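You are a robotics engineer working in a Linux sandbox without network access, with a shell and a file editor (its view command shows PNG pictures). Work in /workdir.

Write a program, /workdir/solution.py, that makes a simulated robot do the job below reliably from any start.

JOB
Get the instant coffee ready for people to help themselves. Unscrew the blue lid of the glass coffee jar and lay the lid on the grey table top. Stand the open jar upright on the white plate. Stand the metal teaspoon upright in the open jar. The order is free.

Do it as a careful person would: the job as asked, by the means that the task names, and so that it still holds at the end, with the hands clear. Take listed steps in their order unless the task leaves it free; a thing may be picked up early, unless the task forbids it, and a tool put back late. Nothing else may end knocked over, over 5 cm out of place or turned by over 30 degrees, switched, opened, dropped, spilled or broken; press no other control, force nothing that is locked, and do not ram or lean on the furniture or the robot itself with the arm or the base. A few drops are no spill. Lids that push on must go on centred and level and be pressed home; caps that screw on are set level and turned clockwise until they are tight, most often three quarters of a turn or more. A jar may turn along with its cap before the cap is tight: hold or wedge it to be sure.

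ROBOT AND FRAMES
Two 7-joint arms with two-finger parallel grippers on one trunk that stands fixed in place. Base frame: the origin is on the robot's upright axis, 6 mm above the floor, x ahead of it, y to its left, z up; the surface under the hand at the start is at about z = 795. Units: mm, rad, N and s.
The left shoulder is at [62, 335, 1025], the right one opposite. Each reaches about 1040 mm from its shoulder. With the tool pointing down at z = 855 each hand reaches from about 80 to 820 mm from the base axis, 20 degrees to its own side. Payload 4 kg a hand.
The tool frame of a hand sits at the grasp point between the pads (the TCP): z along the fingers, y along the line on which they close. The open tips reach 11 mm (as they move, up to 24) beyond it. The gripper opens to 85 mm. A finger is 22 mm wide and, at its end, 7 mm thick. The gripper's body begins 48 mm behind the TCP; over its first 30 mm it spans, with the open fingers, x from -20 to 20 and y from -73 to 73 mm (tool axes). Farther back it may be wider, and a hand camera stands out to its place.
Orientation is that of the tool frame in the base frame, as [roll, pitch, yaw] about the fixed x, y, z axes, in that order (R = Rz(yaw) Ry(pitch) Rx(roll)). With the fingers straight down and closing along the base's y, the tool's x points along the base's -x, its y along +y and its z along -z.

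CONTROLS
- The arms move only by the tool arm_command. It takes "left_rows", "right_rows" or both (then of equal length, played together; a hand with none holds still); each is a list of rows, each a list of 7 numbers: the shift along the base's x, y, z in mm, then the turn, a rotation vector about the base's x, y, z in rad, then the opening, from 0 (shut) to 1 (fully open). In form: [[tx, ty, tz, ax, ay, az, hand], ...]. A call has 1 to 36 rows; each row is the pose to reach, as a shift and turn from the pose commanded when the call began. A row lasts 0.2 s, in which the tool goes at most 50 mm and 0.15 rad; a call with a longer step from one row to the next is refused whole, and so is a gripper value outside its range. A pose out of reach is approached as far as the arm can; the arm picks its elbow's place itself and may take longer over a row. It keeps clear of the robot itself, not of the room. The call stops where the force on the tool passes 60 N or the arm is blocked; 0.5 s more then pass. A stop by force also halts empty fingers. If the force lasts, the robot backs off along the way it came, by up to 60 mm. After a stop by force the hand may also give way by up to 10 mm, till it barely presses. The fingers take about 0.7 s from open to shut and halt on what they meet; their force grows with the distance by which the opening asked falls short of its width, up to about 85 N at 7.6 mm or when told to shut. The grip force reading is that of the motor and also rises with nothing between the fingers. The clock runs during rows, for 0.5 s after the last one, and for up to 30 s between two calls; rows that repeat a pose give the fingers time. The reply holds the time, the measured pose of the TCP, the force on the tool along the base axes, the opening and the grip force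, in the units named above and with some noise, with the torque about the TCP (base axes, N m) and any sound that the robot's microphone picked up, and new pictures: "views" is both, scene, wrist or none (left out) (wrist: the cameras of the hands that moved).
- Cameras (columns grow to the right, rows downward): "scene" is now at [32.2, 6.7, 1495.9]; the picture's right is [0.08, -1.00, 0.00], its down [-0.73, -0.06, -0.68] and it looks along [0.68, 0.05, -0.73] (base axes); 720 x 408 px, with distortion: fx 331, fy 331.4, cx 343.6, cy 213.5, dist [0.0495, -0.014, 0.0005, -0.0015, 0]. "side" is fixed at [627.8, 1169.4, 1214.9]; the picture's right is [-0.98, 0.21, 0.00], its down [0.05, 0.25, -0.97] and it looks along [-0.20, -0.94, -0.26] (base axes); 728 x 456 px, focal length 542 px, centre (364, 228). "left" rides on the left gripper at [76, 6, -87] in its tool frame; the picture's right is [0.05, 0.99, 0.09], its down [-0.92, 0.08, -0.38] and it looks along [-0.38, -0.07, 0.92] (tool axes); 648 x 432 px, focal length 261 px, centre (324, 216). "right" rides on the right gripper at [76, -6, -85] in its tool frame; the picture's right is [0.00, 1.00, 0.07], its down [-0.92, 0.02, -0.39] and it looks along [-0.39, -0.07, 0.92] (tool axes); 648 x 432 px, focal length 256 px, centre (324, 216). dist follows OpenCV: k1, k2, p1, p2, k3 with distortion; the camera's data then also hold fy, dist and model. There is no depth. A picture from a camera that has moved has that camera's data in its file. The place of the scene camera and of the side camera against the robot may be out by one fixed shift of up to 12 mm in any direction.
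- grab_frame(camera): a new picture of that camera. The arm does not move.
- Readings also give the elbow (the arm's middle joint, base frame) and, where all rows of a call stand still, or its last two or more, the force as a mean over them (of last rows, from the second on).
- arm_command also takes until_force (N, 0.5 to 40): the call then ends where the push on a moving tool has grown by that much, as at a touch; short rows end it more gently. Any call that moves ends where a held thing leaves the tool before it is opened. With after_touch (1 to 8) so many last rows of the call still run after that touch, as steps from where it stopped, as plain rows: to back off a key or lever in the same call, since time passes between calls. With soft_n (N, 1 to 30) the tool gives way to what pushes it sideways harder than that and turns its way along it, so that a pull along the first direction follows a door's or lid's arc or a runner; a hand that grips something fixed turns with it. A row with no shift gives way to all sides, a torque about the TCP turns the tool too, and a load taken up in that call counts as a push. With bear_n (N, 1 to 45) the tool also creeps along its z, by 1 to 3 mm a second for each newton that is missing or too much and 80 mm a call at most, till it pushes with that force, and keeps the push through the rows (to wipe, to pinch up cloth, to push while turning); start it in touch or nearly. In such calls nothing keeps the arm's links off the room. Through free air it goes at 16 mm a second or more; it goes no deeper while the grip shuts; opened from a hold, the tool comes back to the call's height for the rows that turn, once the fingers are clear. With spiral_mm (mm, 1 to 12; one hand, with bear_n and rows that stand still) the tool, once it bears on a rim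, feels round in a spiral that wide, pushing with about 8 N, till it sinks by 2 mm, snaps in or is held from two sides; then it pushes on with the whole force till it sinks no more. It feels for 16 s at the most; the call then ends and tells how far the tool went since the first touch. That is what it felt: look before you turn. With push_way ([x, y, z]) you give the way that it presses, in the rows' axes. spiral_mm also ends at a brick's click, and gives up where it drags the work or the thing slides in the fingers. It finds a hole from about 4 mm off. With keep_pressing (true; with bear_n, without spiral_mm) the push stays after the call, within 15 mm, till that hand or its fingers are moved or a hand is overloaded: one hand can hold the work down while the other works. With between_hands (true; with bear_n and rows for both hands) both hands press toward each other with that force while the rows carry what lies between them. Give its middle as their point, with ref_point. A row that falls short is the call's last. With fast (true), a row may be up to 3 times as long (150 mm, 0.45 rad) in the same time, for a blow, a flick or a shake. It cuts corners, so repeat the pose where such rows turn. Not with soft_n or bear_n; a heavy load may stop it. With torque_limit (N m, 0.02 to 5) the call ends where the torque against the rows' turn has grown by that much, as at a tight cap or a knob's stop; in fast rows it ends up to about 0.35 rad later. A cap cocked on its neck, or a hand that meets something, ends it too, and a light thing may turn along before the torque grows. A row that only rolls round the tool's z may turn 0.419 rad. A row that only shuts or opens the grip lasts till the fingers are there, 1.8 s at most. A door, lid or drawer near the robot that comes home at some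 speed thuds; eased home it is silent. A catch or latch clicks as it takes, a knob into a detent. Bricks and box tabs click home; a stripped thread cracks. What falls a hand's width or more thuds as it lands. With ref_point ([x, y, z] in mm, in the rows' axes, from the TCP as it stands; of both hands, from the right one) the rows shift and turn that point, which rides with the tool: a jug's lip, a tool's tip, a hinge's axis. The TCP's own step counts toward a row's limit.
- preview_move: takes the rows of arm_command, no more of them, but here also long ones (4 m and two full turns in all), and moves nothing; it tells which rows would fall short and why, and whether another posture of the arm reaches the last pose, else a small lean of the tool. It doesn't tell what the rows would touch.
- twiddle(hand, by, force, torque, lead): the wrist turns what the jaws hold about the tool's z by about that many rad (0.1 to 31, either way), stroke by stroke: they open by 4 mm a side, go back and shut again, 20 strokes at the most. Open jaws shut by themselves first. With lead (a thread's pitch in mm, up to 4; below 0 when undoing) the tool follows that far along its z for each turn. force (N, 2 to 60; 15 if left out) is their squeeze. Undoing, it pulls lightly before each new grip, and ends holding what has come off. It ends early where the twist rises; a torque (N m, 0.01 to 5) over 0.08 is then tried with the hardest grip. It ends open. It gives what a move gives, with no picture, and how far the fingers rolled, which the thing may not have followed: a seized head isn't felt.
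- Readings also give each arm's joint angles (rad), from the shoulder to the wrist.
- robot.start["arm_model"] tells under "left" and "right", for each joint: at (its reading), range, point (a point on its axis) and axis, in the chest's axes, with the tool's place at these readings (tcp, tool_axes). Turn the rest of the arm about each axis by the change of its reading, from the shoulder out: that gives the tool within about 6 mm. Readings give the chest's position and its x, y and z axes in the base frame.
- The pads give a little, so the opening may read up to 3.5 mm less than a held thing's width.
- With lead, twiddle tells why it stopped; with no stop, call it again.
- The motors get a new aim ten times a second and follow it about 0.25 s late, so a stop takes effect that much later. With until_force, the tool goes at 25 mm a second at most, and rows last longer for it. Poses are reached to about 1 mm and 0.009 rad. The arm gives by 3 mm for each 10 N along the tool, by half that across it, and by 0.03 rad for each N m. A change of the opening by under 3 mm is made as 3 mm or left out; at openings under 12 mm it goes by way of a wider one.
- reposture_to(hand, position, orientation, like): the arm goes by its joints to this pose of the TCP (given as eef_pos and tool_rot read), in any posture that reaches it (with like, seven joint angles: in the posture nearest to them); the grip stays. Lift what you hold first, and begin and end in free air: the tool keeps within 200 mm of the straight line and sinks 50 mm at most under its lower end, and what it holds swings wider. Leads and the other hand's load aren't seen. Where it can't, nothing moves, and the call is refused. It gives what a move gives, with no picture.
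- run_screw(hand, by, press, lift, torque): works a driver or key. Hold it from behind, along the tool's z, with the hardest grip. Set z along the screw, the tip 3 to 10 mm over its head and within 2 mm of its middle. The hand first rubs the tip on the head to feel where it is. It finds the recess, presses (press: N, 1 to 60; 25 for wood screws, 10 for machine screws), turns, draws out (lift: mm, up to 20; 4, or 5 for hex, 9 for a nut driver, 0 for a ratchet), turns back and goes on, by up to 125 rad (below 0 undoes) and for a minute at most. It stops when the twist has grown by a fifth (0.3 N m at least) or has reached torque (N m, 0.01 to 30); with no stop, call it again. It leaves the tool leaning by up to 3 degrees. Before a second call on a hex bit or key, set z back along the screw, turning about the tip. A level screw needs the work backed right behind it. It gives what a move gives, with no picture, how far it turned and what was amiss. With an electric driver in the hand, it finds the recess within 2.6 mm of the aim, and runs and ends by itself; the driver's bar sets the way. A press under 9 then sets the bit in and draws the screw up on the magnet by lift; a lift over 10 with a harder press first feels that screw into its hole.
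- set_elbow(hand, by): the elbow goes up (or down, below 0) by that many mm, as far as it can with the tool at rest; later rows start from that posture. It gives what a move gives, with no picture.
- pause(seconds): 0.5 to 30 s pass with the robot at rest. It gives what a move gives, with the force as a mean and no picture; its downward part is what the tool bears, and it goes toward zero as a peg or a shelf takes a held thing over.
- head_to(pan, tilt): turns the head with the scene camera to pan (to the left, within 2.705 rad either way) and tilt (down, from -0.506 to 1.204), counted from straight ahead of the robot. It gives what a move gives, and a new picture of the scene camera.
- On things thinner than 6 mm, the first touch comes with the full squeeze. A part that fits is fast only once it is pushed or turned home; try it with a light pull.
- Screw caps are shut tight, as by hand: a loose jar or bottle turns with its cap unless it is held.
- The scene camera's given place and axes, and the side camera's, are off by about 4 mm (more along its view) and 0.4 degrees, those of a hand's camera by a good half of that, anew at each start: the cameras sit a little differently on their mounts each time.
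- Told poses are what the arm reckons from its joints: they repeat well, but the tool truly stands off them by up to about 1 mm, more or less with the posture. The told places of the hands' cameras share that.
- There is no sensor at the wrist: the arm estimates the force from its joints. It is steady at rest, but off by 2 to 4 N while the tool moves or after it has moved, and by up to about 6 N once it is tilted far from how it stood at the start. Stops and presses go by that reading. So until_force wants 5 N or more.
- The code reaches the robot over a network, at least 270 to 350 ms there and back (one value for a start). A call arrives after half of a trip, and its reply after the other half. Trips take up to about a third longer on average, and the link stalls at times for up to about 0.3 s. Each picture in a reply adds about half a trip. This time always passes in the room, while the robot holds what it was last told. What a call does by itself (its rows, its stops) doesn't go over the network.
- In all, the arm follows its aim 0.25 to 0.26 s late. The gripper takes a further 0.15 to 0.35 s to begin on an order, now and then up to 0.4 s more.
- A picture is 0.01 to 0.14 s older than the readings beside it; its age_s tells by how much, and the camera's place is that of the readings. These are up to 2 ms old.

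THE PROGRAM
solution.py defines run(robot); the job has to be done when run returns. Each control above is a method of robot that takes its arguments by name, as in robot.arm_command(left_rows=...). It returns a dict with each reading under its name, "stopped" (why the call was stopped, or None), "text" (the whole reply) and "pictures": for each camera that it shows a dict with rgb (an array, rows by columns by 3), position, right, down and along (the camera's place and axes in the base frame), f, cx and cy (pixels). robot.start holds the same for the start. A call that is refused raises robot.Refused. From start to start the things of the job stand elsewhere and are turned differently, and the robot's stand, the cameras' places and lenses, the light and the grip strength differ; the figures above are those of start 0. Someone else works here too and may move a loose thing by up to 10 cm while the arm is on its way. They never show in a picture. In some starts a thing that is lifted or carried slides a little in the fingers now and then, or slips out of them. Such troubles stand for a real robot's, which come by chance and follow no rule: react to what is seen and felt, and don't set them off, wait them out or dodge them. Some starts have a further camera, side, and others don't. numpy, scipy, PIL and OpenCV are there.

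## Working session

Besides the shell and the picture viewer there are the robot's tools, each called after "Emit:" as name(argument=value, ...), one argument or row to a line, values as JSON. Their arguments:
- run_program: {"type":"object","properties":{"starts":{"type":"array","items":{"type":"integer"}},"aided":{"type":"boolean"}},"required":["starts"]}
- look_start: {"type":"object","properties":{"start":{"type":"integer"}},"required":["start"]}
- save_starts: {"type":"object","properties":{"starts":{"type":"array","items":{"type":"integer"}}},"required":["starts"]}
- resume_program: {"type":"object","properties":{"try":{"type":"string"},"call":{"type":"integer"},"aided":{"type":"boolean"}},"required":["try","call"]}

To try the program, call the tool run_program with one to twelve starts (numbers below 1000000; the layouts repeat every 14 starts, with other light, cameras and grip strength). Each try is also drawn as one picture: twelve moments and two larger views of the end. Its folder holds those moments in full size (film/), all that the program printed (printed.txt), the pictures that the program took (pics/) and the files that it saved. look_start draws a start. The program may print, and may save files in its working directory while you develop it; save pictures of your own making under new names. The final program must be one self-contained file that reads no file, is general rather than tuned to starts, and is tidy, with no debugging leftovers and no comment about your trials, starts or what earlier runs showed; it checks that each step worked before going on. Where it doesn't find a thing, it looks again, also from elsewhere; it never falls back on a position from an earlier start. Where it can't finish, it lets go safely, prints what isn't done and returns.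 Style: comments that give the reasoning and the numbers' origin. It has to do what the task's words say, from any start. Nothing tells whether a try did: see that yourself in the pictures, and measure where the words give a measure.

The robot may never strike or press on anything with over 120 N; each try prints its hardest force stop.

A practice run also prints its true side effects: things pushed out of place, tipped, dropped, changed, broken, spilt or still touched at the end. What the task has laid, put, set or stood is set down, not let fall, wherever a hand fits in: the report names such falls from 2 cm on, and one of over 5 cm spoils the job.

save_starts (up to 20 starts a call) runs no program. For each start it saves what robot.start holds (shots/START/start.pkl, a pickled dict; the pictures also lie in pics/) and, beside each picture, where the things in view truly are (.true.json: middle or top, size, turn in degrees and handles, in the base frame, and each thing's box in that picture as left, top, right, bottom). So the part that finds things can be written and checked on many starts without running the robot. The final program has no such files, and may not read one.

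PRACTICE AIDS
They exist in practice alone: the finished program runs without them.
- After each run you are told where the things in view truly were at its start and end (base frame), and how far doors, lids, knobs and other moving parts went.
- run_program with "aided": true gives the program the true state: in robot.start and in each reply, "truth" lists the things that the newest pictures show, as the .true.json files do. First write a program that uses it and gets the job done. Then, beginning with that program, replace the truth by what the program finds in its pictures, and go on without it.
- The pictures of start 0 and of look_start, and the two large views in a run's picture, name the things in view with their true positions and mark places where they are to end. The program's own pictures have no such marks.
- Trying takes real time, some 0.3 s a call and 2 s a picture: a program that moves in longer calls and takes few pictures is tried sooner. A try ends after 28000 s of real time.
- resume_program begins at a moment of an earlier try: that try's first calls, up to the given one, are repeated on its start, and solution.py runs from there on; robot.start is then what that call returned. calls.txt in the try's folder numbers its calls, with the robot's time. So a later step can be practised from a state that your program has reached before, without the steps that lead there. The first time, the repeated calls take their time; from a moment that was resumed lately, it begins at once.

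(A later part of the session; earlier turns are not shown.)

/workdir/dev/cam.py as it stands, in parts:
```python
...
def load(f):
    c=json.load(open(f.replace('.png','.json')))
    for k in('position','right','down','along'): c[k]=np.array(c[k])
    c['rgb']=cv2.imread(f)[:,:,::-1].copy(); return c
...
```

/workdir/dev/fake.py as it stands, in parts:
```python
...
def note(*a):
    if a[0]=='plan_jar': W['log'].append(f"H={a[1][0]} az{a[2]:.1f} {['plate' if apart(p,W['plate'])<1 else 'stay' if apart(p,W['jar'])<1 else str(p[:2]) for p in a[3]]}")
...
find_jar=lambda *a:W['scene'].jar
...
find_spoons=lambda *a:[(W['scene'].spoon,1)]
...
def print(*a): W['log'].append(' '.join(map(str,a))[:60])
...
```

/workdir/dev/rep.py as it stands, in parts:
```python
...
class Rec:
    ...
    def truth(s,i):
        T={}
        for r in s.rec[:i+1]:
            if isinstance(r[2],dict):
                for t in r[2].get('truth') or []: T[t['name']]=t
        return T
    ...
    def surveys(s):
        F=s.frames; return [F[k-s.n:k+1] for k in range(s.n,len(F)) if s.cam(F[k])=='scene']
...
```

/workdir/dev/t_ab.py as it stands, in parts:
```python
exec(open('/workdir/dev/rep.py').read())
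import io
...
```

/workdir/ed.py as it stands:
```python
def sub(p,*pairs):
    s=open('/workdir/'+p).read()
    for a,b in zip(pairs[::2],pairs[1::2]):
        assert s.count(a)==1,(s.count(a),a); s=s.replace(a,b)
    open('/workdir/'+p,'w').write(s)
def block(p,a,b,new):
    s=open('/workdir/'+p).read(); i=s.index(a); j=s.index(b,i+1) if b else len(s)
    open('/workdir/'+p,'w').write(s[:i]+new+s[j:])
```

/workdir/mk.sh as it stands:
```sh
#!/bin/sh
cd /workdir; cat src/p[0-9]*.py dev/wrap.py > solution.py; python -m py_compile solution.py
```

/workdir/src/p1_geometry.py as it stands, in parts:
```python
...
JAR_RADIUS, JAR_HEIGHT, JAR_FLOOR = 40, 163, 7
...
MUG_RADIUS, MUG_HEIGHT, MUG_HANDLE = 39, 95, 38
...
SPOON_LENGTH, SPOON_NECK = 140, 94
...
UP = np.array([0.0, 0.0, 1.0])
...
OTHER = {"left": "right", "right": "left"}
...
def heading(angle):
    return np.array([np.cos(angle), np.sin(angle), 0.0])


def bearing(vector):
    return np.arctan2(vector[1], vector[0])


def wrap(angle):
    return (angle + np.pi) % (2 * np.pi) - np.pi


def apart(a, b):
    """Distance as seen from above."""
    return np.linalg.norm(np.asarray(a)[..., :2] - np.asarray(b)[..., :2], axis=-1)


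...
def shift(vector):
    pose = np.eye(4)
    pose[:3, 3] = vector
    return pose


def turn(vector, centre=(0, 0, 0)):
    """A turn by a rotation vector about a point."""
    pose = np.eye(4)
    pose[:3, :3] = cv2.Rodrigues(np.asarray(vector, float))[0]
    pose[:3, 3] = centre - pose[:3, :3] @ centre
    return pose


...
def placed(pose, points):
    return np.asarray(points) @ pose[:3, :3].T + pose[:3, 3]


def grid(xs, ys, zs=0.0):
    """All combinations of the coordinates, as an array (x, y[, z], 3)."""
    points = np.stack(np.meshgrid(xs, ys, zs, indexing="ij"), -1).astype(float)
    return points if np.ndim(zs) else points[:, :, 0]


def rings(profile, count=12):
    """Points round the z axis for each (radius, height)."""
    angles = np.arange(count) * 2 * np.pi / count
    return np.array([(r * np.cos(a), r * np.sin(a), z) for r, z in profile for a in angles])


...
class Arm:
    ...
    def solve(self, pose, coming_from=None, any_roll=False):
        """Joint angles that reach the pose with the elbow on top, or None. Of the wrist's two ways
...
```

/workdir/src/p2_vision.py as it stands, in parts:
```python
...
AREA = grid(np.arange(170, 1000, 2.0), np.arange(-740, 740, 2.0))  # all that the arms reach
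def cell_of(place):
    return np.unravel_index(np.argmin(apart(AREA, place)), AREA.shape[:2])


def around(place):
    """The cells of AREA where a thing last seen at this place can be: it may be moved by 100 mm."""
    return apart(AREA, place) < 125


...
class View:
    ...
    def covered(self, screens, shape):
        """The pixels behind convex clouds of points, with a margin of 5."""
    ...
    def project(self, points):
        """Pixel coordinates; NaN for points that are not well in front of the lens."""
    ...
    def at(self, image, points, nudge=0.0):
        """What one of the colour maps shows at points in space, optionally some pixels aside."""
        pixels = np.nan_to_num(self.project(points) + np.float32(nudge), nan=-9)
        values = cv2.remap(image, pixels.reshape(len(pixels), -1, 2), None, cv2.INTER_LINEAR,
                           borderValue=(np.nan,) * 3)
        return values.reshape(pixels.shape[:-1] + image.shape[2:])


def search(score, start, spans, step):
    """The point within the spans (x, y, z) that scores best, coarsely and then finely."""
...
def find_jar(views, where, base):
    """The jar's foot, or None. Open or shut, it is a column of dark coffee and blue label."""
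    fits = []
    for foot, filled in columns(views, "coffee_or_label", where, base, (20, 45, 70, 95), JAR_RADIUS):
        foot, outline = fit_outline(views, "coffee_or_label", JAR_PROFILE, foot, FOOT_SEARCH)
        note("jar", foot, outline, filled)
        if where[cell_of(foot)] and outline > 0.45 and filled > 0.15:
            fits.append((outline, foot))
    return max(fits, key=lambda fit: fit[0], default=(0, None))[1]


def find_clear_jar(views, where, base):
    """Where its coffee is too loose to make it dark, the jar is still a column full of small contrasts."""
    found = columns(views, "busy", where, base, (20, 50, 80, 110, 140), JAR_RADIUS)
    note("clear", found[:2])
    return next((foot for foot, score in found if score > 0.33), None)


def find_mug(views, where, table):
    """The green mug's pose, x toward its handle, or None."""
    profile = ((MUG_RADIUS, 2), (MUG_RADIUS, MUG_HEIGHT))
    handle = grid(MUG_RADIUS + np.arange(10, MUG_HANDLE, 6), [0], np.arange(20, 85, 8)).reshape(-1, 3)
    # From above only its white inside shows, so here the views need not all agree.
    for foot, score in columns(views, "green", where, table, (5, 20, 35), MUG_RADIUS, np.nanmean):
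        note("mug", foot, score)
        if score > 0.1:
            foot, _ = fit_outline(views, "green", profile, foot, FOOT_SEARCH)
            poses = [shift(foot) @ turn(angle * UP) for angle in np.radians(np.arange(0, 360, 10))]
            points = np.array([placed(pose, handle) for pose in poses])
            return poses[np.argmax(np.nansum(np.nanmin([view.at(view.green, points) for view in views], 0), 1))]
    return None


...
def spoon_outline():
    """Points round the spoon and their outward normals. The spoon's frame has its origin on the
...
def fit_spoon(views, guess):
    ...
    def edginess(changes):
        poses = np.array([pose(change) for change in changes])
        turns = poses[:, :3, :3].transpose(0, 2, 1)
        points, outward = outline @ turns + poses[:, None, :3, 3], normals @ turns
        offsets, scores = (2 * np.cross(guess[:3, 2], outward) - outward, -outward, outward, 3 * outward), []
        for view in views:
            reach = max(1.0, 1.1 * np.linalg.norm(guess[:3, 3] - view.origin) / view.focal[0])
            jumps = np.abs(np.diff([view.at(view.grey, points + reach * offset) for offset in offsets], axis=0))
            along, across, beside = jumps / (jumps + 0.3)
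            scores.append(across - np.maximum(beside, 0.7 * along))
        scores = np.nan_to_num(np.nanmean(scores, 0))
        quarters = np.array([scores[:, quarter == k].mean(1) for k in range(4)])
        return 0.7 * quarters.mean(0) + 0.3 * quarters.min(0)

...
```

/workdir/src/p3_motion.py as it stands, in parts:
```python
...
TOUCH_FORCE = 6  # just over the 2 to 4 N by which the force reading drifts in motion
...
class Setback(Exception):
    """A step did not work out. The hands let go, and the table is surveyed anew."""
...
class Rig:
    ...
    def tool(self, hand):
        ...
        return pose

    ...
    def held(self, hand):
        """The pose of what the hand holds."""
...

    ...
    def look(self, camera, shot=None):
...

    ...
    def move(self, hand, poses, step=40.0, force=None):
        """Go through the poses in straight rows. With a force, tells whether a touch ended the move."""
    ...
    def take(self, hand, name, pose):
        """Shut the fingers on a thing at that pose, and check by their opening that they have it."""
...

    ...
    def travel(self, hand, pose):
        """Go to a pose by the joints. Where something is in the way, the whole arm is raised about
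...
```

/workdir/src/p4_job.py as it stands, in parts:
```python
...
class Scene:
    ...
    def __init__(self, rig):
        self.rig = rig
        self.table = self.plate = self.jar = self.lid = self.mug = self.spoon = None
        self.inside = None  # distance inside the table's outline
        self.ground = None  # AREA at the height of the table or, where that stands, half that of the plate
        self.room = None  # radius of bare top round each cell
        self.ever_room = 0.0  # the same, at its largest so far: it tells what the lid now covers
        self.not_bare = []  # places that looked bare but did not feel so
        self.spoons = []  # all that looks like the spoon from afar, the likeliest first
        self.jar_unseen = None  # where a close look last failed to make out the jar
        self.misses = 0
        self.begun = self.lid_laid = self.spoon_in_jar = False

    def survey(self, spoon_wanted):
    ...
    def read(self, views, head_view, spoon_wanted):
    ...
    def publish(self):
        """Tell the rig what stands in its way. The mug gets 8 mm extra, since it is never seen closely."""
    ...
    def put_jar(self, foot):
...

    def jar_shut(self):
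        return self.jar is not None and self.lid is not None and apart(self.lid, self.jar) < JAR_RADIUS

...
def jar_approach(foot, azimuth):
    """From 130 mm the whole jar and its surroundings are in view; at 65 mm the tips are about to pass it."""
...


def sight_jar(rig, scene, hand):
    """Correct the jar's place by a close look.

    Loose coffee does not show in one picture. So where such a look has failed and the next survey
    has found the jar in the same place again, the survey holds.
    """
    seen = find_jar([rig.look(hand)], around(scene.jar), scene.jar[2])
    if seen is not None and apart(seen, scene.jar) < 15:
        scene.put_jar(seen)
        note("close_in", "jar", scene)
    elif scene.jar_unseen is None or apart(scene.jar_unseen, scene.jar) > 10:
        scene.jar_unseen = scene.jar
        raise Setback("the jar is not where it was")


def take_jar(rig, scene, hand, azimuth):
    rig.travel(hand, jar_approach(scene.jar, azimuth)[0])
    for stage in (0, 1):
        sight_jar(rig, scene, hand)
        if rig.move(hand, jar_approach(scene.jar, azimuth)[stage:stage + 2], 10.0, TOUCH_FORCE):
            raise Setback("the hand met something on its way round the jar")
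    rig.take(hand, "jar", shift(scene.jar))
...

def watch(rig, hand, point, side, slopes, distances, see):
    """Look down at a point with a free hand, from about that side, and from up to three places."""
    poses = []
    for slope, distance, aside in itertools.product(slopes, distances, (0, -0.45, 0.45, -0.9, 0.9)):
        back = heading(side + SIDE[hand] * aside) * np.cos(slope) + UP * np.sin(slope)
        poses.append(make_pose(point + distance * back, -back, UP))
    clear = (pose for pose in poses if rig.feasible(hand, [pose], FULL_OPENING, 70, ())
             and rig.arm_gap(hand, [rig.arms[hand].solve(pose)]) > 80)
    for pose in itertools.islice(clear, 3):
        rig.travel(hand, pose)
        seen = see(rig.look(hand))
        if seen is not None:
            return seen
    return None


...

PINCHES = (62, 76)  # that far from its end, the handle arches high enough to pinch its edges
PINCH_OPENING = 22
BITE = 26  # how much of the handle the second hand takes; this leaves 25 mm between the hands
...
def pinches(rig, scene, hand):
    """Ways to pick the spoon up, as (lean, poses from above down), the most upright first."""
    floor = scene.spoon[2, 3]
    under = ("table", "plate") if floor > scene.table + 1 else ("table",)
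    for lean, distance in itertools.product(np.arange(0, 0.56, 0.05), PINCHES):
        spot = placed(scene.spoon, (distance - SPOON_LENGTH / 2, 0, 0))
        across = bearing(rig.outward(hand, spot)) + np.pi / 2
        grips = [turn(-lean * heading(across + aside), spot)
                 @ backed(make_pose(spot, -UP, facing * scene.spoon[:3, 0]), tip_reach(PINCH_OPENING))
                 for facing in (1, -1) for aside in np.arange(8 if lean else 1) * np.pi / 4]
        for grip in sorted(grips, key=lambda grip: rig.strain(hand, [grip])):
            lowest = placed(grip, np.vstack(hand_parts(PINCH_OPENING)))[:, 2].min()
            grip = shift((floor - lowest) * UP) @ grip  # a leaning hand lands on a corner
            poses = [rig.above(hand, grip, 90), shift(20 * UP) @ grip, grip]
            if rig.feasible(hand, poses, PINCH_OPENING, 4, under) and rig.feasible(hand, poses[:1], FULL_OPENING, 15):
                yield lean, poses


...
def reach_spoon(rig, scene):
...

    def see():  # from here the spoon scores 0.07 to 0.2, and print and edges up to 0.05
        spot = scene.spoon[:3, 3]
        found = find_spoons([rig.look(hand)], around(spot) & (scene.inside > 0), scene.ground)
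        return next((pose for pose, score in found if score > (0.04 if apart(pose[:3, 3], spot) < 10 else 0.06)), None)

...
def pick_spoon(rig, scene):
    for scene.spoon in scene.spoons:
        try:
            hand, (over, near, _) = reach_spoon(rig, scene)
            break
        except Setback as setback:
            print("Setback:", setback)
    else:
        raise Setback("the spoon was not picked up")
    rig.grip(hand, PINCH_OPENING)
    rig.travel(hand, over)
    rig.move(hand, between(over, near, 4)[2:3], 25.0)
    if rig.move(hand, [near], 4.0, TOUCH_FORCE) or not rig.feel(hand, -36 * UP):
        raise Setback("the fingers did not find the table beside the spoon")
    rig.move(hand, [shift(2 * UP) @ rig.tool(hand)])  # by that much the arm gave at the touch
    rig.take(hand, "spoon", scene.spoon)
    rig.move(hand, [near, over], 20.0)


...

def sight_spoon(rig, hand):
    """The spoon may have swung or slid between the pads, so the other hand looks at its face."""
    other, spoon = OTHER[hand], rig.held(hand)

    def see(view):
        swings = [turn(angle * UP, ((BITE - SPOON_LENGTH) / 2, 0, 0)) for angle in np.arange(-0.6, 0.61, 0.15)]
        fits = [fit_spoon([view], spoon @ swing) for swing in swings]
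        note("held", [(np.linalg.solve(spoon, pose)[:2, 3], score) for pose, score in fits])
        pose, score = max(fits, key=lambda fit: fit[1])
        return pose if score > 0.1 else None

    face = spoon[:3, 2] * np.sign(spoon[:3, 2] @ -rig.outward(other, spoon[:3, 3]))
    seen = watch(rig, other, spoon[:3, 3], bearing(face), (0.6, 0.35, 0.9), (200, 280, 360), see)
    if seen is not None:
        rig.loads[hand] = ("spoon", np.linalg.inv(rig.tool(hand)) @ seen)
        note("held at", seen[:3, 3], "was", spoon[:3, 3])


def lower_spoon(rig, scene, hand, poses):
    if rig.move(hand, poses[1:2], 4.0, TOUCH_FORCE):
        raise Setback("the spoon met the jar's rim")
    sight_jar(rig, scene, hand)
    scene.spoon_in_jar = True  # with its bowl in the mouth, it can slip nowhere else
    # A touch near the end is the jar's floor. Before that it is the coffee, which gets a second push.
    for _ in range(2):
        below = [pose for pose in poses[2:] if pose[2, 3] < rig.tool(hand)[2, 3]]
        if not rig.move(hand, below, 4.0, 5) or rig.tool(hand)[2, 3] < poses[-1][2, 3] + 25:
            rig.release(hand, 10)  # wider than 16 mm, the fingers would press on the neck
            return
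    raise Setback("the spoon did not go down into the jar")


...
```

```bash
cd /workdir && cp -r src src_017 && PYTHONPATH=. python - <<'EOF'
from ed import *
sub('src/p2_vision.py','''        if where[cell_of(foot)] and outline > 0.45 and filled > 0.15:
''','''        if where[cell_of(foot)] and outline > (0.45 if len(views) > 1 else 0.38) and filled > 0.15:
''')
block('src/p4_job.py','def sight_jar(','def watch(','''def sight_jar(rig, scene, hand):
    """Correct the jar's place by a close look from the side."""
    seen = find_jar([rig.look(hand)], around(scene.jar), scene.jar[2])
    if seen is not None and apart(seen, scene.jar) > JAR_RADIUS:
        raise Setback("the jar has been moved")
    if scene.confirms_jar(seen, 15):
        scene.put_jar(seen)
        note("close_in", "jar", scene)


def take_jar(rig, scene, hand, azimuth):
    rig.travel(hand, jar_approach(scene.jar, azimuth)[0])
    for stage in (0, 1):
        sight_jar(rig, scene, hand)
        if rig.move(hand, jar_approach(scene.jar, azimuth)[stage:stage + 2], 10.0, TOUCH_FORCE):
            raise Setback("the hand met something on its way round the jar")
    rig.take(hand, "jar", shift(scene.jar))
    scene.publish()


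''')
sub('src/p4_job.py','''    def jar_shut(self):
''','''    def confirms_jar(self, seen, within):
        """Whether a close look agrees with the survey; if not, that calls for a new survey.

        One picture may fail against a difficult background. So where the new survey has found
        the jar in the same place again, the survey holds.
        """
        if seen is not None and apart(seen, self.jar) < within:
            return True
        if self.jar_unseen is None or apart(self.jar_unseen, self.jar) > 10:
            self.jar_unseen = self.jar
            raise Setback("the jar is not where it was")
        return False

    def jar_shut(self):
''',
'''def lower_spoon(rig, scene, hand, poses):
    if rig.move(hand, poses[1:2], 4.0, TOUCH_FORCE):
        raise Setback("the spoon met the jar's rim")
    sight_jar(rig, scene, hand)
''','''def sight_mouth(rig, scene, hand):
    """Check that the jar is under the spoon. This look and the survey are each good to about 4 mm."""
    seen = find_clear_jar([rig.look(hand)], apart(AREA, scene.jar) < JAR_RADIUS, scene.jar[2])
    if scene.confirms_jar(seen, 9):
        scene.put_jar((seen + scene.jar) / 2)
        note("close_in", "jar", scene)


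def lower_spoon(rig, scene, hand, poses):
    if rig.move(hand, poses[1:2], 4.0, TOUCH_FORCE):
        raise Setback("the spoon met the jar's rim")
    sight_mouth(rig, scene, hand)
''',
'''    sight_spoon(rig, hand)
    sight_jar(rig, scene, hand)
''','''    sight_spoon(rig, hand)
    sight_mouth(rig, scene, hand)
''',
'''    for lean, distance in itertools.product(np.arange(0, 0.56, 0.05), PINCHES):
''','''    for distance, lean in itertools.product(PINCHES, np.arange(0, 0.56, 0.05)):
''',
'''    rig.move(hand, [shift(2 * UP) @ rig.tool(hand)])  # by that much the arm gave at the touch
    rig.take(hand, "spoon", scene.spoon)
''','''    # The tips shut just clear of the table. After a miss they brush it: on its face, the spoon lies lower.
    rig.move(hand, [shift((-1 if scene.pinch_missed else 1.5) * UP) @ rig.tool(hand)])
    scene.pinch_missed = True
    rig.take(hand, "spoon", scene.spoon)
    scene.pinch_missed = False
''',
'''        self.begun = self.lid_laid = self.spoon_in_jar = False
''','''        self.begun = self.lid_laid = self.pinch_missed = self.spoon_in_jar = False
''')
EOF
python - <<'EOF'
import glob,json
for f in sorted(glob.glob('/workdir/shots/*/pics/*scene*.true.json')):
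    d=json.load(open(f)); d=d if isinstance(d,list) else d.get('things',d)
    print(f.split('/')[3],[(t['tilt'] if 'tilt' in t else None) for t in d if t['name']=='teaspoon'],end='; ')
EOF
cat dev/fake.py | head -120
```

```text
0 [0]; 1 [0]; 10 [0]; 11 [0]; 12 [0]; 13 [0]; 14 [0]; 15 [0]; 16 [0]; 17 [0]; 18 [0]; 19 [0]; 2 [0]; 3 [0]; 4 [0]; 5 [0]; 6 [0]; 7 [0]; 8 [0]; 9 [0]; # kinematic dry run of the planner on true and random layouts
import sys,json
OFFLINE=True
exec(open('/workdir/dev/off.py').read())
def note(*a):
    if a[0]=='plan_jar': W['log'].append(f"H={a[1][0]} az{a[2]:.1f} {['plate' if apart(p,W['plate'])<1 else 'stay' if apart(p,W['jar'])<1 else str(p[:2]) for p in a[3]]}")
ST=pickle.load(open('/workdir/shots/0/start.pkl','rb')); W={}
class Fake:
    class Refused(Exception): pass
    def __init__(s):
        s.start=dict(ST); s.s=dict(ST); s.arms={h:Arm(ST,h) for h in SIDE}; s.n=0
        for a in s.arms.values(): a.low=a.low-.15; a.high=a.high+.15
    def put(s,h,T,q):
        s.s=dict(s.s); s.s[h+'_eef_pos']=T[:3,3].tolist(); s.s[h+'_tool_rot']=Rotation.from_matrix(T[:3,:3]).as_euler('xyz'); s.s[h+'_joint angles']=q; s.s['stopped']=None
    def reposture_to(s,hand,position,orientation,like):
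        s.n+=1; s.put(hand,s.arms[hand].chain(np.array(like))[1],like); return s.s
    def head_to(s,**k): return s.s
    def twiddle(s,hand,**k): s.s=dict(s.s,stopped=None); return s.s
    def arm_command(s,until_force=None,**k):
        s.n+=1; h='left' if 'left_rows' in k else 'right'; rig=W['rig']; T0=rig.tool(h)
        for r in k[h+'_rows']:
            T=shift(r[:3])@turn(r[3:6],T0[:3,3])@T0; q=s.arms[h].solve(T,s.s[h+'_joint angles'])
            if q is None: W['log'].append('!rowreach:'+sys._getframe(3).f_code.co_name); q=s.s[h+'_joint angles']
            elif np.abs(q-s.s[h+'_joint angles']).max()>.5: W['log'].append('!jump:'+sys._getframe(3).f_code.co_name)
            s.put(h,T,q)
            low=placed(T,np.vstack(hand_parts(round(rig.width(h))))); fl=W['z']
            if h in rig.loads:
                low=np.vstack([low,placed(T@rig.loads[h][1],SHAPES[rig.loads[h][0]])]); fl+=5*(apart(T[:3,3],W['plate'])<60)
            if until_force and low[:,2].min()<fl-1 and r[2]<0: s.s['stopped']='force'; break
        w=r[6]*85; f=sys._getframe(3)
        if w>0: s.s[h+'_grip_width']=w
        elif f.f_code.co_name=='take': s.s[h+'_grip_width']={'jar':75,'lid':65,'spoon':5}[f.f_locals['name']]
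        return s.s
def rect(c,a,d,w): return np.minimum(d/2-np.abs((AREA-c)@heading(a)),w/2-np.abs((AREA-c)@heading(a+np.pi/2)))
def fake_survey(self,*a):
    W['rig']=self.rig
    if self.table is None:
        self.table=W['z']; self.jar=W['jar']; self.lid=W['jar']+141*UP; self.plate=W['plate']; self.mug=W['mug']; self.spoon=W['spoon']; self.spoons=[self.spoon]
        self.inside=rect(W['T'][:3,3],W['a'],600,1200)
    r=self.inside-4
    for p in W['papers']: r=np.minimum(r,-rect(p,W['a'],279,216)-8)
    for p,rad in((self.plate,125),(self.jar,65),(self.mug[:3,3],70)): r=np.minimum(r,apart(AREA,p)-rad)
    self.room=np.minimum(r,self.from_spoon(AREA)-22); self.ever_room=np.maximum(self.ever_room,self.room); self.publish(); W['scene']=self
Scene.survey=fake_survey
Rig.look=Rig.shoot=lambda *a:None
_i=Rig.__init__
def init(self,r): _i(self,r); W['rig']=self
Rig.__init__=init
find_lid=lambda *a:W['scene'].lid
find_jar=lambda *a:W['scene'].jar
find_plate=lambda *a:W['scene'].plate
find_spoons=lambda *a:[(W['scene'].spoon,1)]
fit_spoon=lambda v,g:(W['rig'].held(W['rig'].holder('spoon')),1)
_pp=pass_spoon
def pass_spoon(rig,g,*a):
    W['log'].append('A=%s lean%.2f beta%s'%(g[0],np.arccos(min(1,-rig.loads[g][1][2,2])),grip_angle(rig,W['scene'],OTHER[g]))); _pp(rig,g,*a)
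_fs=fetch_spoon; _rel=Rig.release; _w=watch
def rel(self,h,*a):
    if h in self.loads: W['last']=self.held(h)
    _rel(self,h,*a)
Rig.release=rel
def fetch_spoon(rig,scene,h):
    _fs(rig,scene,h); scene.spoon=shift(np.append(W['last'][:2,3],scene.table))@turn(bearing(W['last'][:,0])*UP); scene.spoons=[scene.spoon]; W['log'].append(f'FETCH {h[0]} {scene.spoon[:2,3]}')
def watch(*a):
    r=_w(*a)
    if r is None: W['log'].append('!nowatch%d'%len(a[4]))
    return r
def print(*a): W['log'].append(' '.join(map(str,a))[:60])
def layout(seed):
    g=np.random.default_rng(seed); u=g.uniform; z=u(788,808)
    while True:
        a=np.radians(u(-7,7))+np.pi*(g.random()<.25); T=shift((u(450,625),u(-125,100),z))@turn(a*UP)
        P=dict(jar=(u(60,240),u(-240,200)),plate=(u(150,207),u(30,380)),mug=(u(125,246),u(-510,-375)),spoon=(u(75,250),u(-330,0)))
        P={k:placed(T,(*v,0)) for k,v in P.items()}; S=shift(P['spoon'])@turn(u(0,7)*UP); e=placed(S,[(-70,0,0),(70,0,0)]); M=shift(P['mug'])@turn(u(0,7)*UP)
        if apart(P['jar'],P['plate'])>190 and apart(P['jar'],P['mug'])>160 and from_line(P['jar'],*e)>80 and from_line(P['plate'],*e)>115 and from_line(P['mug'],*e)>95 and max(apart(p,(0,0)) for k,p in P.items() if k!='mug')<880: break
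    if seed>=1000:
        while True:
            P['spoon']=placed(T,(u(-200,250),u(-100,500),0)); S=shift(P['spoon'])@turn(u(0,7)*UP); e=placed(S,[(-70,0,0),(70,0,0)])
            if from_line(P['jar'],*e)>80 and from_line(P['plate'],*e)>105: break
    W.clear(); W.update(P,z=z,T=T,a=a,spoon=S,mug=M,log=[],papers=[placed(T,p) for p in((-120,400,0),(-120,130,0),(u(-120,-20),u(-220,-130),0),(u(-140,-20),-450,0))])
if __name__=='__main__':
  for seed in eval(sys.argv[1]):
    layout(seed); t0=time.time(); f=Fake(); run(f); L=list(dict.fromkeys(W['log']))
    ok=not any(x.startswith(('Set','Not','!')) for x in L)
    if not ok or len(sys.argv)>2: sys.stdout.write(f"{seed} J{W['jar'][:2]} P{W['plate'][:2]} S{W['spoon'][:2,3]}@{np.degrees(bearing(W['spoon'][:,0])):.0f} M{W['mug'][:2,3]} n{f.n} {time.time()-t0:.0f}s "+' | '.join(x[:4] if x.startswith('Done') else x for x in L)+'\n'); sys.stdout.flush()
```

```bash
cd /workdir && PYTHONPATH=. python - <<'EOF'
from ed import *
sub('src/p4_job.py','''    for distance, lean in itertools.product(PINCHES, np.arange(0, 0.56, 0.05)):
''','''    ways = itertools.product(np.arange(0, 0.56, 0.05), PINCHES)
    for lean, distance in sorted(ways, key=lambda way: way[0] + PINCHES[way[1]]):
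''','''PINCHES = (62, 76)  # that far from its end, the handle arches high enough to pinch its edges
''','''# That far from its end the handle arches high enough to pinch its edges. At 62 mm it does so on
# either face, which is worth 0.3 rad more of lean.
PINCHES = {62: 0.0, 76: 0.3}
''')
sub('dev/fake.py',"find_jar=lambda","find_clear_jar=find_jar=lambda")
EOF
ls dev/set; cat > dev/t_sp.py <<'EOF'
exec(open('/workdir/dev/rep.py').read())
def note(*a): pass
def load(kinds):
    for f in sorted(glob.glob('/workdir/dev/set/*.pkl')):
        for d in pickle.load(open(f,'rb')):
            if d['kind'] in kinds:
                for v in d['V']: v.grey=v.grey.astype(np.float32)
                yield d
def make(mode):
  def fit_spoon(views, guess):
    outline, normals = spoon_outline()
    quarter = 2 * (outline[:, 0] > SPOON_NECK - SPOON_LENGTH / 2) + (outline[:, 1] > 0)
    def pose(change):
        return guess @ shift((2 * change[0], change[1], 0)) @ turn(UP * change[2] / 60)
    def edginess(changes):
        poses = np.array([pose(change) for change in changes])
        turns = poses[:, :3, :3].transpose(0, 2, 1)
        points, outward = outline @ turns + poses[:, None, :3, 3], normals @ turns
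        offsets, scores = (2 * np.cross(guess[:3, 2], outward) - outward, -outward, 0*outward, outward, 3 * outward), []
        for view in views:
            reach = max(1.0, 1.1 * np.linalg.norm(guess[:3, 3] - view.origin) / view.focal[0])
            nxt,ins,on,out,far=[view.at(view.grey, points + reach * offset) for offset in offsets]
            ac=np.abs(ins-out) if mode==0 else np.ptp([ins,on,out],axis=0) if mode==1 else np.maximum(np.abs(ins-out),np.abs(on-out))
            jumps=np.array([np.abs(nxt-ins),ac,np.abs(far-out)])
            along, across, beside = jumps / (jumps + (0.3 if mode<3 else 0.15))
            scores.append(across - np.maximum(beside, 0.7 * along))
        scores = np.nan_to_num(np.nanmean(scores, 0))
        quarters = np.array([scores[:, quarter == k].mean(1) for k in range(4)])
        return 0.7 * quarters.mean(0) + 0.3 * quarters.min(0)
    change, score = search(edginess, (0, 0, 0), (6, 6, 6), 1.5)
    return pose(change), score
  return fit_spoon
if __name__=='__main__':
  for d in load(sys.argv[1]):
    c,yaw,tilt=d['t']; s=f"{d['name'][2:3]}_{d['name'][-2:]} {d['i']:3d} t{tilt:3.0f}"
    for mode in eval(sys.argv[2]):
        fit_spoon=make(mode); F=find_spoons(d['V'],d['where'],AREA+d['z']*UP)
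        tr=[f for f in F if apart(f[0][:3,3],c)<25]; fa=[f[1] for f in F if apart(f[0][:3,3],c)>=25]
        if tr: e=turn(-yaw*UP)[:3,:3]@(tr[0][0][:3,3]-c); s+=f" | {e[0]:4.0f}{e[1]:5.1f}{np.degrees(wrap(bearing(tr[0][0][:,0])-yaw)):4.0f} {1000*tr[0][1]:3.0f}/{1000*max(fa,default=0):2.0f}"
        else: s+=f" |     none       /{1000*max(fa,default=0):2.0f}"
    print(s,flush=True)
EOF
timeout 550 python dev/t_sp.py C "(0,1,2,3)"
```

```text
013_start3.pkl
016_start20.pkl
016_start22.pkl
016_start23.pkl
016_start24.pkl
016_start26.pkl
016_start27.pkl
017_start20.pkl
017_start25.pkl
017_start28.pkl
017_start29.pkl
017_start30.pkl
017_start31.pkl
017_start32.pkl
017_start33.pkl
3_t3  60 t  0 |    0 -0.2  -0 145/33 |    0 -0.2  -0 156/36 |    0 -0.2  -0 152/36 |    0 -0.2  -0 183/45
6_20  68 t  0 |    4  0.7   0 103/30 |    4  0.7   0 121/30 |    4  0.7   0 117/30 |    4  0.7   0 139/38
6_22  67 t  0 |    0 -0.4   0 194/23 |    0 -0.4   0 197/25 |    0 -0.4   0 195/24 |    0 -0.4   0 234/28
6_23  64 t  0 |   -0  1.0   0 152/15 |   -0  1.0   0 166/17 |   -0  1.0   0 163/16 |   -0  1.0   0 189/19
6_24  62 t  0 |   -1 -0.2   0  84/25 |   -1 -0.2   0  91/26 |   -1 -0.2   0  89/26 |    0 -0.2   0 111/30
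6_24  89 t 17 |   -3 -2.4   2  68/22 |   -3 -2.4   2  77/24 |   -3 -2.4   2  76/23 |   -3 -2.4   2  91/29
6_24 116 t 18 |   -2  0.2  -0  95/27 |   -2  0.2  -0 104/29 |   -2  0.2  -0 102/28 |   -2  0.2  -0 119/34
6_26  67 t  0 |   -0 -0.2   1 157/30 |   -0 -0.2   0 173/31 |   -0 -0.2   1 161/30 |   -0 -0.2   1 185/33
6_27  67 t  0 |    0 -1.3   0 122/28 |    0 -1.3   0 143/33 |    0 -1.3   0 134/31 |    0 -1.3   0 155/35
6_27  92 t  0 |    1 -2.3   0 122/32 |    0 -2.0   0 144/35 |    0 -2.0   0 133/34 |    0 -2.0   1 155/37
7_20  72 t  0 |    2  0.3   0 127/29 |    2  0.3   0 145/31 |    2  0.3   0 139/30 |    2  0.3   0 161/37
7_20 102 t  0 |    4  0.6  -0 116/27 |    4  0.6  -0 134/28 |    4  0.6  -0 129/28 |    4  0.6  -0 153/31
7_25  77 t  0 |   -1 -0.4   0 134/31 |   -1 -0.4  -0 148/35 |   -1 -0.4   0 140/34 |   -1 -0.4   0 165/39
7_25 128 t150 |   -0  1.4   7  75/33 |    0  5.2   1  92/35 |    0  5.2   1  90/32 |    0  5.2   1 109/40
7_25 158 t150 |    0  4.6   1  58/30 |   -2  5.3  -0  63/31 |    0  4.6   1  62/30 |    0  4.6   1  84/31
7_25 189 t176 |   -0 -2.7  -1 103/20 |   -0 -2.7  -1 110/22 |   -0 -2.7  -1 107/21 |   -0 -2.7  -1 133/26
7_25 219 t176 |    1  0.4   2  99/22 |    1  0.4   2 108/24 |    1  0.4   2 105/24 |    1  0.4   2 129/28
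7_25 249 t176 |   -0  0.7   3 116/22 |   -0  1.1   3 132/23 |   -0  1.1   3 124/23 |   -0  0.7   3 152/25
7_28  98 t  0 |    4  2.4   4  51/24 |   -0  0.6  -1 116/24 |    4  2.4   4  61/24 |   -0  0.6  -1 127/25
7_29  72 t  0 |    1 -0.7   1 148/30 |    1 -0.7   0 160/34 |    1 -0.7   0 153/33 |    1 -0.7   0 191/37
7_30  72 t  0 |   -1  0.4  -0 131/25 |   -1  0.4  -0 147/28 |   -1  0.4  -0 139/27 |   -1  0.4  -0 170/33
7_31  68 t  0 |   -1  0.9  -0  95/28 |   -1  0.9  -0 102/31 |   -1  0.9  -0 100/30 |   -1  0.9  -0 130/38
7_32  90 t  0 |   -0 -0.3   1 114/28 |   -0 -0.3   1 116/31 |   -0 -0.3   1 116/30 |   -0 -0.3   1 144/38
7_33  70 t  0 |   -1 -0.9   1  75/41 |   -0 -1.0   1  79/41 |   -0 -1.0   1  78/41 |    1 -1.0   1  98/48
```

```bash
cd /workdir && sed -i 's/if mode==1 else/if mode in(1,4) else/' dev/t_sp.py && (timeout 550 python dev/t_sp.py C "(4,)" | awk '{printf "%s;", $0} END{print ""}' | sed 's/  */ /g' > /tmp/c.txt & timeout 550 python dev/t_sp.py S "(0,1,4)"; wait; cat /tmp/c.txt)
```

```text
7_20  20 t  0 |   -0  1.2   0  58/36 |   -1  1.6   0  82/45 |   -1  1.6   0  99/63
7_20 100 t  0 |   -0  1.3   1  73/38 |   -0  1.7   0  90/53 |   -0  1.7   0 109/70
7_20 149 t 91 |   14-13.8  86  24/30 |   14-19.0  86  35/44 |   14-16.8  87  46/58
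7_25  20 t  0 |    0  0.7   0  71/60 |   -1  0.0   0  88/66 |   -1  0.0   0 111/88
7_25 126 t150 |    8 -2.6   1  60/57 |    3 -0.7   3  70/63 |    3 -0.7   3  87/87
7_28  20 t  0 |   -0 -0.2  -1  44/31 |   -0 -0.2  -1  54/45 |   -0 -0.2  -1  68/60
7_28 144 t 94 |     none       /37 |     none       /48 |     none       /65
7_29  20 t  0 |    2 -0.8   0  92/42 |    2 -0.8   0 109/68 |    2 -0.8   0 132/90
7_29 117 t 92 |     none       /50 |     none       /70 |     none       /92
7_30  20 t  0 |    1 -0.4  -0  91/40 |   -0 -0.4  -0 113/55 |   -1 -0.5  -1 139/75
7_30 121 t 87 |     none       /36 |     none       /51 |     none       /69
7_31  20 t  0 |    1  0.6  -1  96/36 |    1  0.6  -0 113/55 |    1  0.6  -0 142/74
7_31 111 t 88 |     none       /37 |     none       /46 |     none       /61
7_32  20 t  0 |    1 -0.2   1  74/34 |    1 -0.6   1  92/46 |    1 -0.6   1 107/59
7_32 141 t 90 |     none       /30 |     none       /46 |     none       /59
7_33  20 t  0 |    1 -3.0   1 120/36 |    1 -2.6   0 135/53 |    2 -2.7   1 160/68
7_33 114 t 88 |     none       /35 |     none       /48 |     none       /62
3_t3 60 t 0 | 0 -0.2 -0 187/48;6_20 68 t 0 | 4 0.7 0 144/38;6_22 67 t 0 | -0 -0.4 1 237/28;6_23 64 t 0 | -0 1.0 0 192/20;6_24 62 t 0 | 0 -0.2 0 112/30;6_24 89 t 17 | -1 -0.2 -1 96/30;6_24 116 t 18 | -2 0.2 -0 122/36;6_26 67 t 0 | -0 -0.2 0 198/34;6_27 67 t 0 | 0 -1.3 0 165/37;6_27 92 t 0 | 0 -2.0 0 168/39;7_20 72 t 0 | 2 0.3 0 168/38;7_20 102 t 0 | 4 0.6 -0 160/31;7_25 77 t 0 | -1 -0.4 -0 176/40;7_25 128 t150 | 0 5.2 1 112/40;7_25 158 t150 | 0 4.6 1 84/32;7_25 189 t176 | -0 -2.7 -1 136/26;7_25 219 t176 | 1 0.4 2 133/29;7_25 249 t176 | -0 1.1 3 158/26;7_28 98 t 0 | -0 0.6 -1 140/26;7_29 72 t 0 | 1 -0.7 1 198/39;7_30 72 t 0 | -1 0.4 -0 180/35;7_31 68 t 0 | -1 0.9 -0 132/44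;7_32 90 t 0 | -0 -0.3 1 145/39;7_33 70 t 0 | -1 -0.9 1 100/48;
```

```bash
cd /workdir && cat > dev/t_h.py <<'EOF'
__name__='x'
exec(open('/workdir/dev/t_sp.py').read())
for d in load('H'):
    c,yaw,tilt=d['t']; g=d['g']; s=f"{d['name'][2:3]}_{d['name'][-2:]} {d['i']:3d} true {np.linalg.solve(g,np.append(c,1))[:3]}"
    for mode in (0,1):
        fs=make(mode); A=np.arange(-0.6,0.61,0.15)
        F=[fs(d['V'],g@turn(a*UP,(-57,0,0))) for a in A]; k=np.argmax([f[1] for f in F]); e=np.linalg.solve(g,F[k][0])
        oth=max(f[1] for f in F if np.linalg.norm(placed(f[0],(70,0,0))-placed(F[k][0],(70,0,0)))>18)
        s+=f" | {e[:2,3]} tip {placed(e,(70,0,0))[1]:.0f} {1000*F[k][1]:.0f}/{1000*oth:.0f}"
    print(s)
EOF
python dev/t_h.py
```

```text
7_20 124 true [ 0.  -0.5  8.2] | [-1.5 -1.1] tip -0 131/42 | [-0.7 -1.1] tip -0 135/34
7_20 152 true [1.1 1.  9.5] | [0.8 0. ] tip 5 131/23 | [0.8 0. ] tip 5 136/22
7_25  97 true [0.9 0.6 9.8] | [2.3 3.8] tip 5 107/29 | [3.  4.1] tip 5 109/30
7_28 119 true [-5.4  0.6  6.3] | [-11.3  -5.2] tip 2 104/28 | [-11.3  -5.2] tip 1 107/36
7_28 147 true [-4.8  0.4  5.9] | [-12.4  -0.7] tip -4 71/42 | [-12.7  -0.8] tip -4 74/46
7_28 149 true [-4.9  0.3  5.7] | [-12.4  -1.1] tip -3 73/27 | [-12.   -1.5] tip -3 75/30
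7_28 151 true [-4.9  0.4  5.7] | [-10.8  -0.5] tip -3 93/29 | [-10.8  -0.5] tip -3 94/31
7_29  92 true [-1.3  1.   7.3] | [-4.5  1.1] tip 1 149/36 | [-6.   1.5] tip 1 150/41
7_29 120 true [-0.8  0.4  8. ] | [-5.2  1.5] tip 2 163/14 | [-4.5  1.5] tip 2 169/16
7_29 147 true [-0.5  1.5  8. ] | [-4.5  1.5] tip 3 160/15 | [-4.5  1.5] tip 3 166/14
7_30  93 true [0.8 0.4 8.8] | [-1.5  1.1] tip 1 108/34 | [-1.5  1.1] tip 0 114/26
7_31  90 true [1.1 0.2 9. ] | [3.8 1.9] tip 1 187/14 | [3.8 1.9] tip 1 189/33
7_31 114 true [ 1.5 -0.4  8.8] | [3.8 1.9] tip 1 172/10 | [3.8 1.9] tip 1 172/17
7_32 111 true [-1.   0.1  8. ] | [-2.2  0.8] tip -0 100/33 | [-2.2  0.8] tip -0 101/35
7_32 113 true [-0.9 -0.   7.6] | [-1.5  1.1] tip -1 114/27 | [-1.5  1.1] tip -1 115/29
7_33  89 true [-1.5 -0.6  7.9] | [-7.5  0.4] tip 0 131/30 | [-7.5  0.4] tip 1 131/32
7_33 117 true [ 3.5 -8.   9.8] | [ 1.5 -6.8] tip -11 114/32 | [ 1.5 -6.8] tip -11 115/33
```

```bash
cd /workdir && PYTHONPATH=. python - <<'EOF'
from ed import *
sub('src/p2_vision.py','''        offsets, scores = (2 * np.cross(guess[:3, 2], outward) - outward, -outward, outward, 3 * outward), []
        for view in views:
            reach = max(1.0, 1.1 * np.linalg.norm(guess[:3, 3] - view.origin) / view.focal[0])
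            jumps = np.abs(np.diff([view.at(view.grey, points + reach * offset) for offset in offsets], axis=0))
''','''        offsets, scores = (2 * np.cross(guess[:3, 2], outward) - outward, -outward, 0, outward, 3 * outward), []
        for view in views:
            pixel = max(1.0, 1.1 * np.linalg.norm(guess[:3, 3] - view.origin) / view.focal[0])
            greys = np.array([view.at(view.grey, points + pixel * offset) for offset in offsets])
            jumps = np.array([np.ptp(some, axis=0) for some in (greys[:2], greys[1:4], greys[3:])])
''')
sub('src/p4_job.py','''    def see():  # from here the spoon scores 0.07 to 0.2, and print and edges up to 0.05
''','''    def see():  # from here the spoon scores 0.06 to 0.2, and print and edges about 0.03
''','''if score > (0.04 if apart(pose[:3, 3], spot) < 10 else 0.06)), None)''','''if score > (0.045 if apart(pose[:3, 3], spot) < 10 else 0.065)), None)''',
'''    for scene.spoon in scene.spoons:
        try:
''','''    def misses(spoon):
        return sum(apart(place, spoon[:3, 3]) < 40 for place in scene.missed_pinches)

    for scene.spoon in sorted(scene.spoons, key=lambda spoon: misses(spoon) // 2):  # twice missed, it may be print
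        try:
''',
'''    rig.move(hand, [shift((-1 if scene.pinch_missed else 1.5) * UP) @ rig.tool(hand)])
    scene.pinch_missed = True
    rig.take(hand, "spoon", scene.spoon)
    scene.pinch_missed = False
''','''    rig.move(hand, [shift((-1 if misses(scene.spoon) else 1.5) * UP) @ rig.tool(hand)])
    try:
        rig.take(hand, "spoon", scene.spoon)
    except Setback:
        scene.missed_pinches.append(scene.spoon[:3, 3])
        raise
''',
'''        self.begun = self.lid_laid = self.pinch_missed = self.spoon_in_jar = False
''','''        self.begun = self.lid_laid = self.spoon_in_jar = False
''',
'''        self.jar_unseen = None ''','''        self.missed_pinches = []  # where the fingers shut without getting it
        self.jar_unseen = None ''')
block('src/p4_job.py','def sight_spoon(','def sight_mouth(','''def sight_spoon(rig, hand):
    """The spoon may have swung between the pads, so the other hand looks at its face."""
    other, spoon = OTHER[hand], rig.held(hand)
    pivot = np.array([(BITE - SPOON_LENGTH) / 2, 0, 0])

    def see(view):  # the right swing scores 0.07 or more, the others under 0.05
        fits = [fit_spoon([view], spoon @ turn(swing * UP, pivot)) for swing in np.arange(-0.6, 0.61, 0.15)]
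        note("held", [(np.linalg.solve(spoon, pose)[:2, 3], score) for pose, score in fits])
        pose, score = max(fits, key=lambda fit: fit[1])
        return pose if score > 0.06 else None

    face = spoon[:3, 2] * np.sign(spoon[:3, 2] @ -rig.outward(other, spoon[:3, 3]))
    seen = watch(rig, other, spoon[:3, 3], bearing(face), (0.6, 0.35, 0.9), (200, 280, 360), see)
    if seen is not None:  # a slide along the handle is left out: it is the hand that must stop at the rim
        slide = (placed(np.linalg.solve(seen, spoon), pivot) - pivot) * heading(0)
        rig.loads[hand] = ("spoon", np.linalg.solve(rig.tool(hand), seen @ shift(slide)))


''')
EOF
cat > dev/t_mug.py <<'EOF'
exec(open('/workdir/dev/rep.py').read())
def note(*a): pass
for name in sys.argv[1:]:
    R=Rec(name); S=R.surveys()[0]; V=[R.view(k) for k in S]; t=R.truth(S[-1])['mug']; z=t['foot_top_z'][0]
    M=find_mug(V,apart(AREA,t['centre'])<150,z); foot=M[:3,3]
    handle = grid(MUG_RADIUS + np.arange(10, MUG_HANDLE, 6), [0], np.arange(20, 85, 8)).reshape(-1, 3)
    A=np.radians(np.arange(0,360,10)); poses=[shift(foot)@turn(a*UP) for a in A]; P=np.array([placed(p,handle) for p in poses])
    G=np.array([v.at(v.green,P) for v in V])
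    body=rings([(MUG_RADIUS,0),(MUG_RADIUS,MUG_HEIGHT)],24)+foot
    G2=[]
    for v in V:
        g=v.green.copy(); m=np.zeros(g.shape,np.uint8); px=v.project(body); px=px[np.isfinite(px[:,0])].astype(np.int32)
        if len(px)>2: cv2.fillConvexPoly(m,cv2.convexHull(px),1)
        g[cv2.dilate(m,np.ones((5,5)))>0]=np.nan; G2.append(v.at(g,P))
    G2=np.array(G2)
    G3=np.array([v.at(np.where(v.covered([body],v.green.shape),np.nan,v.green),P) for v in V])
    yt=np.radians(t['yaw']); yc=bearing(np.array(t['centre'])-foot)
    s=f"{name[-10:]} yaw {t['yaw']:.0f} bycentre {np.degrees(yc):.0f} d{apart(t['centre'],foot):.0f}:"
    for sc in (np.nansum(np.nanmin(G,0),1),np.nansum(np.nanmean(G,0),1),np.nansum(G2,(0,2)),np.nansum(G3,(0,2)),np.nanmean(G3,(0,2))):
        k=np.nanargmax(sc); far=np.abs(wrap(A-A[k]))>.7
        s+=f" | {np.degrees(wrap(A[k]-yt)):4.0f} {np.nanmax(sc[far])/sc[k]:.2f}"
    print(s,flush=True)
EOF
(python dev/t_mug.py 017_start20 017_start25 017_start28 017_start29 017_start30 017_start31 017_start32 017_start33 > /tmp/m1 & python dev/t_mug.py 016_start21 016_start22 016_start23 016_start24 016_start26 016_start27; wait; cat /tmp/m1)
```

```text
16_start21 yaw -148 bycentre -162 d18: |   -2 0.41 |   -2 0.80 |   -2 0.13 |   -2 0.09 |   -2 0.12
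16_start22 yaw -144 bycentre -158 d17: |   -6 0.00 |   -6 0.86 |   -6 0.10 |   -6 0.02 |   -6 0.04
16_start23 yaw -136 bycentre -137 d17: |   -4 0.00 |   -4 0.77 |   -4 0.11 |   -4 0.07 |   -4 0.08
17_start20 yaw -36 bycentre -42 d12: |   36 nan |  156 0.57 |   -4 0.00 |   -4 0.00 |   -4 0.00
17_start25 yaw -71 bycentre -76 d15: |    1 0.00 |    1 0.82 |    1 0.00 |    1 0.00 |    1 0.00
17_start28 yaw -92 bycentre -101 d18: |    2 0.00 |    2 0.53 |    2 0.03 |    2 0.00 |    2 0.00
17_start29 yaw -64 bycentre -68 d13: |   -6 0.09 | -166 0.93 |    4 0.00 |    4 0.00 |    4 0.00
17_start30 yaw -37 bycentre -38 d15: |    7 0.00 |  157 0.78 |   -3 0.00 |   -3 0.00 |   -3 0.00
17_start31 yaw 65 bycentre 61 d14: |  175 0.00 | -175 0.90 |   -5 0.03 |   -5 0.00 |   -5 0.00
17_start32 yaw -135 bycentre -143 d16: |  -95 0.66 | -105 0.85 |    5 0.16 |   -5 0.02 |    5 0.10
17_start33 yaw 81 bycentre 84 d10: |   -1 0.00 |   -1 0.81 |   -1 0.00 |   -1 0.00 |   -1 0.00Traceback (most recent call last):
  File "/workdir/dev/t_mug.py", line 4, in <module>
    R=Rec(name); S=R.surveys()[0]; V=[R.view(k) for k in S]; t=R.truth(S[-1])['mug']; z=t['foot_top_z'][0]
                                                               ~~~~~~~~~~~~~~^^^^^^^
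KeyError: 'mug'
```

```bash
cd /workdir && PYTHONPATH=. python - <<'EOF'
from ed import *
sub('src/p2_vision.py','''            points = np.array([placed(pose, handle) for pose in poses])
            return poses[np.argmax(np.nansum(np.nanmin([view.at(view.green, points) for view in views], 0), 1))]
''','''            points, body = np.array([placed(pose, handle) for pose in poses]), [rings(profile, 24) + foot]
            beside_body = [view.at(view.green * ~view.covered(body, view.green.shape), points) for view in views]
            return poses[np.argmax(np.nansum(beside_body, (0, 2)))]
''')
EOF
./mk.sh && (timeout 500 python dev/fake.py "range(0,25)" > /tmp/f1 2>&1 & timeout 500 python dev/fake.py "range(1000,1015)" ; wait; cat /tmp/f1)
```

```text
1011 J[451.3 -53.7] P[ 355.  -314.9] S[ 564.7 -310.3]@-38 M[345.1 474.5] n53 2s H=l az-1.7 ['plate', 'plate'] | A=r lean0.00 beta0 | !nowatch3 | Done
```

Emit:
resume_program(
  try="017_start25",
  call=169,
  aided=true,
)

```text
start 25: the program ran to its end; ended at 720 s after 97 calls; force stops 0; side effects: none; picture: runs/018_start25/film.png
truly, at the start (base frame, mm): coffee jar middle [713.0, 47.0, 878.0], turned -147.0 degrees; sorting table top top [492.0, 92.0, 796.0], turned -85.0 degrees; side plate middle [627.0, 460.0, 806.0], turned -12.0 degrees; teaspoon middle [762.0, -126.0, 803.0], turned -53.0 degrees; requisition form middle [361.0, 210.0, 797.0], its own corners [[219.0, 315.0, 797.0], [224.0, 99.0, 797.0], [503.0, 106.0, 797.0], [498.0, 322.0, 797.0]], 100% lying open; original contract middle [494.0, -38.0, 798.0], turned -79.0 degrees; lid middle [713.0, 47.0, 950.0], turned -128.0 degrees; blank paper block middle [515.0, -310.0, 811.0], turned -78.0 degrees;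 circular middle [335.0, 479.0, 797.0], its own corners [[182.0, 566.0, 797.0], [213.0, 352.0, 797.0], [489.0, 393.0, 797.0], [458.0, 606.0, 797.0]], 100% lying open
truly, at the end (base frame, mm): coffee jar middle [630.0, 460.0, 884.0], turned -118.0 degrees; sorting table top top [492.0, 92.0, 796.0], turned -85.0 degrees; side plate middle [627.0, 460.0, 806.0], turned -12.0 degrees; teaspoon middle [634.0, 463.0, 886.0], turned 122.0 degrees; blank paper block middle [515.0, -310.0, 811.0], turned -78.0 degrees; circular middle [335.0, 479.0, 797.0], its own corners [[182.0, 566.0, 797.0], [213.0, 352.0, 797.0], [489.0, 393.0, 797.0], [458.0, 606.0, 797.0]], 100% lying open
Done: the lid lies on the table, and the jar stands on the plate with the spoon in it.
calls 97 real 535 cpu 31
```

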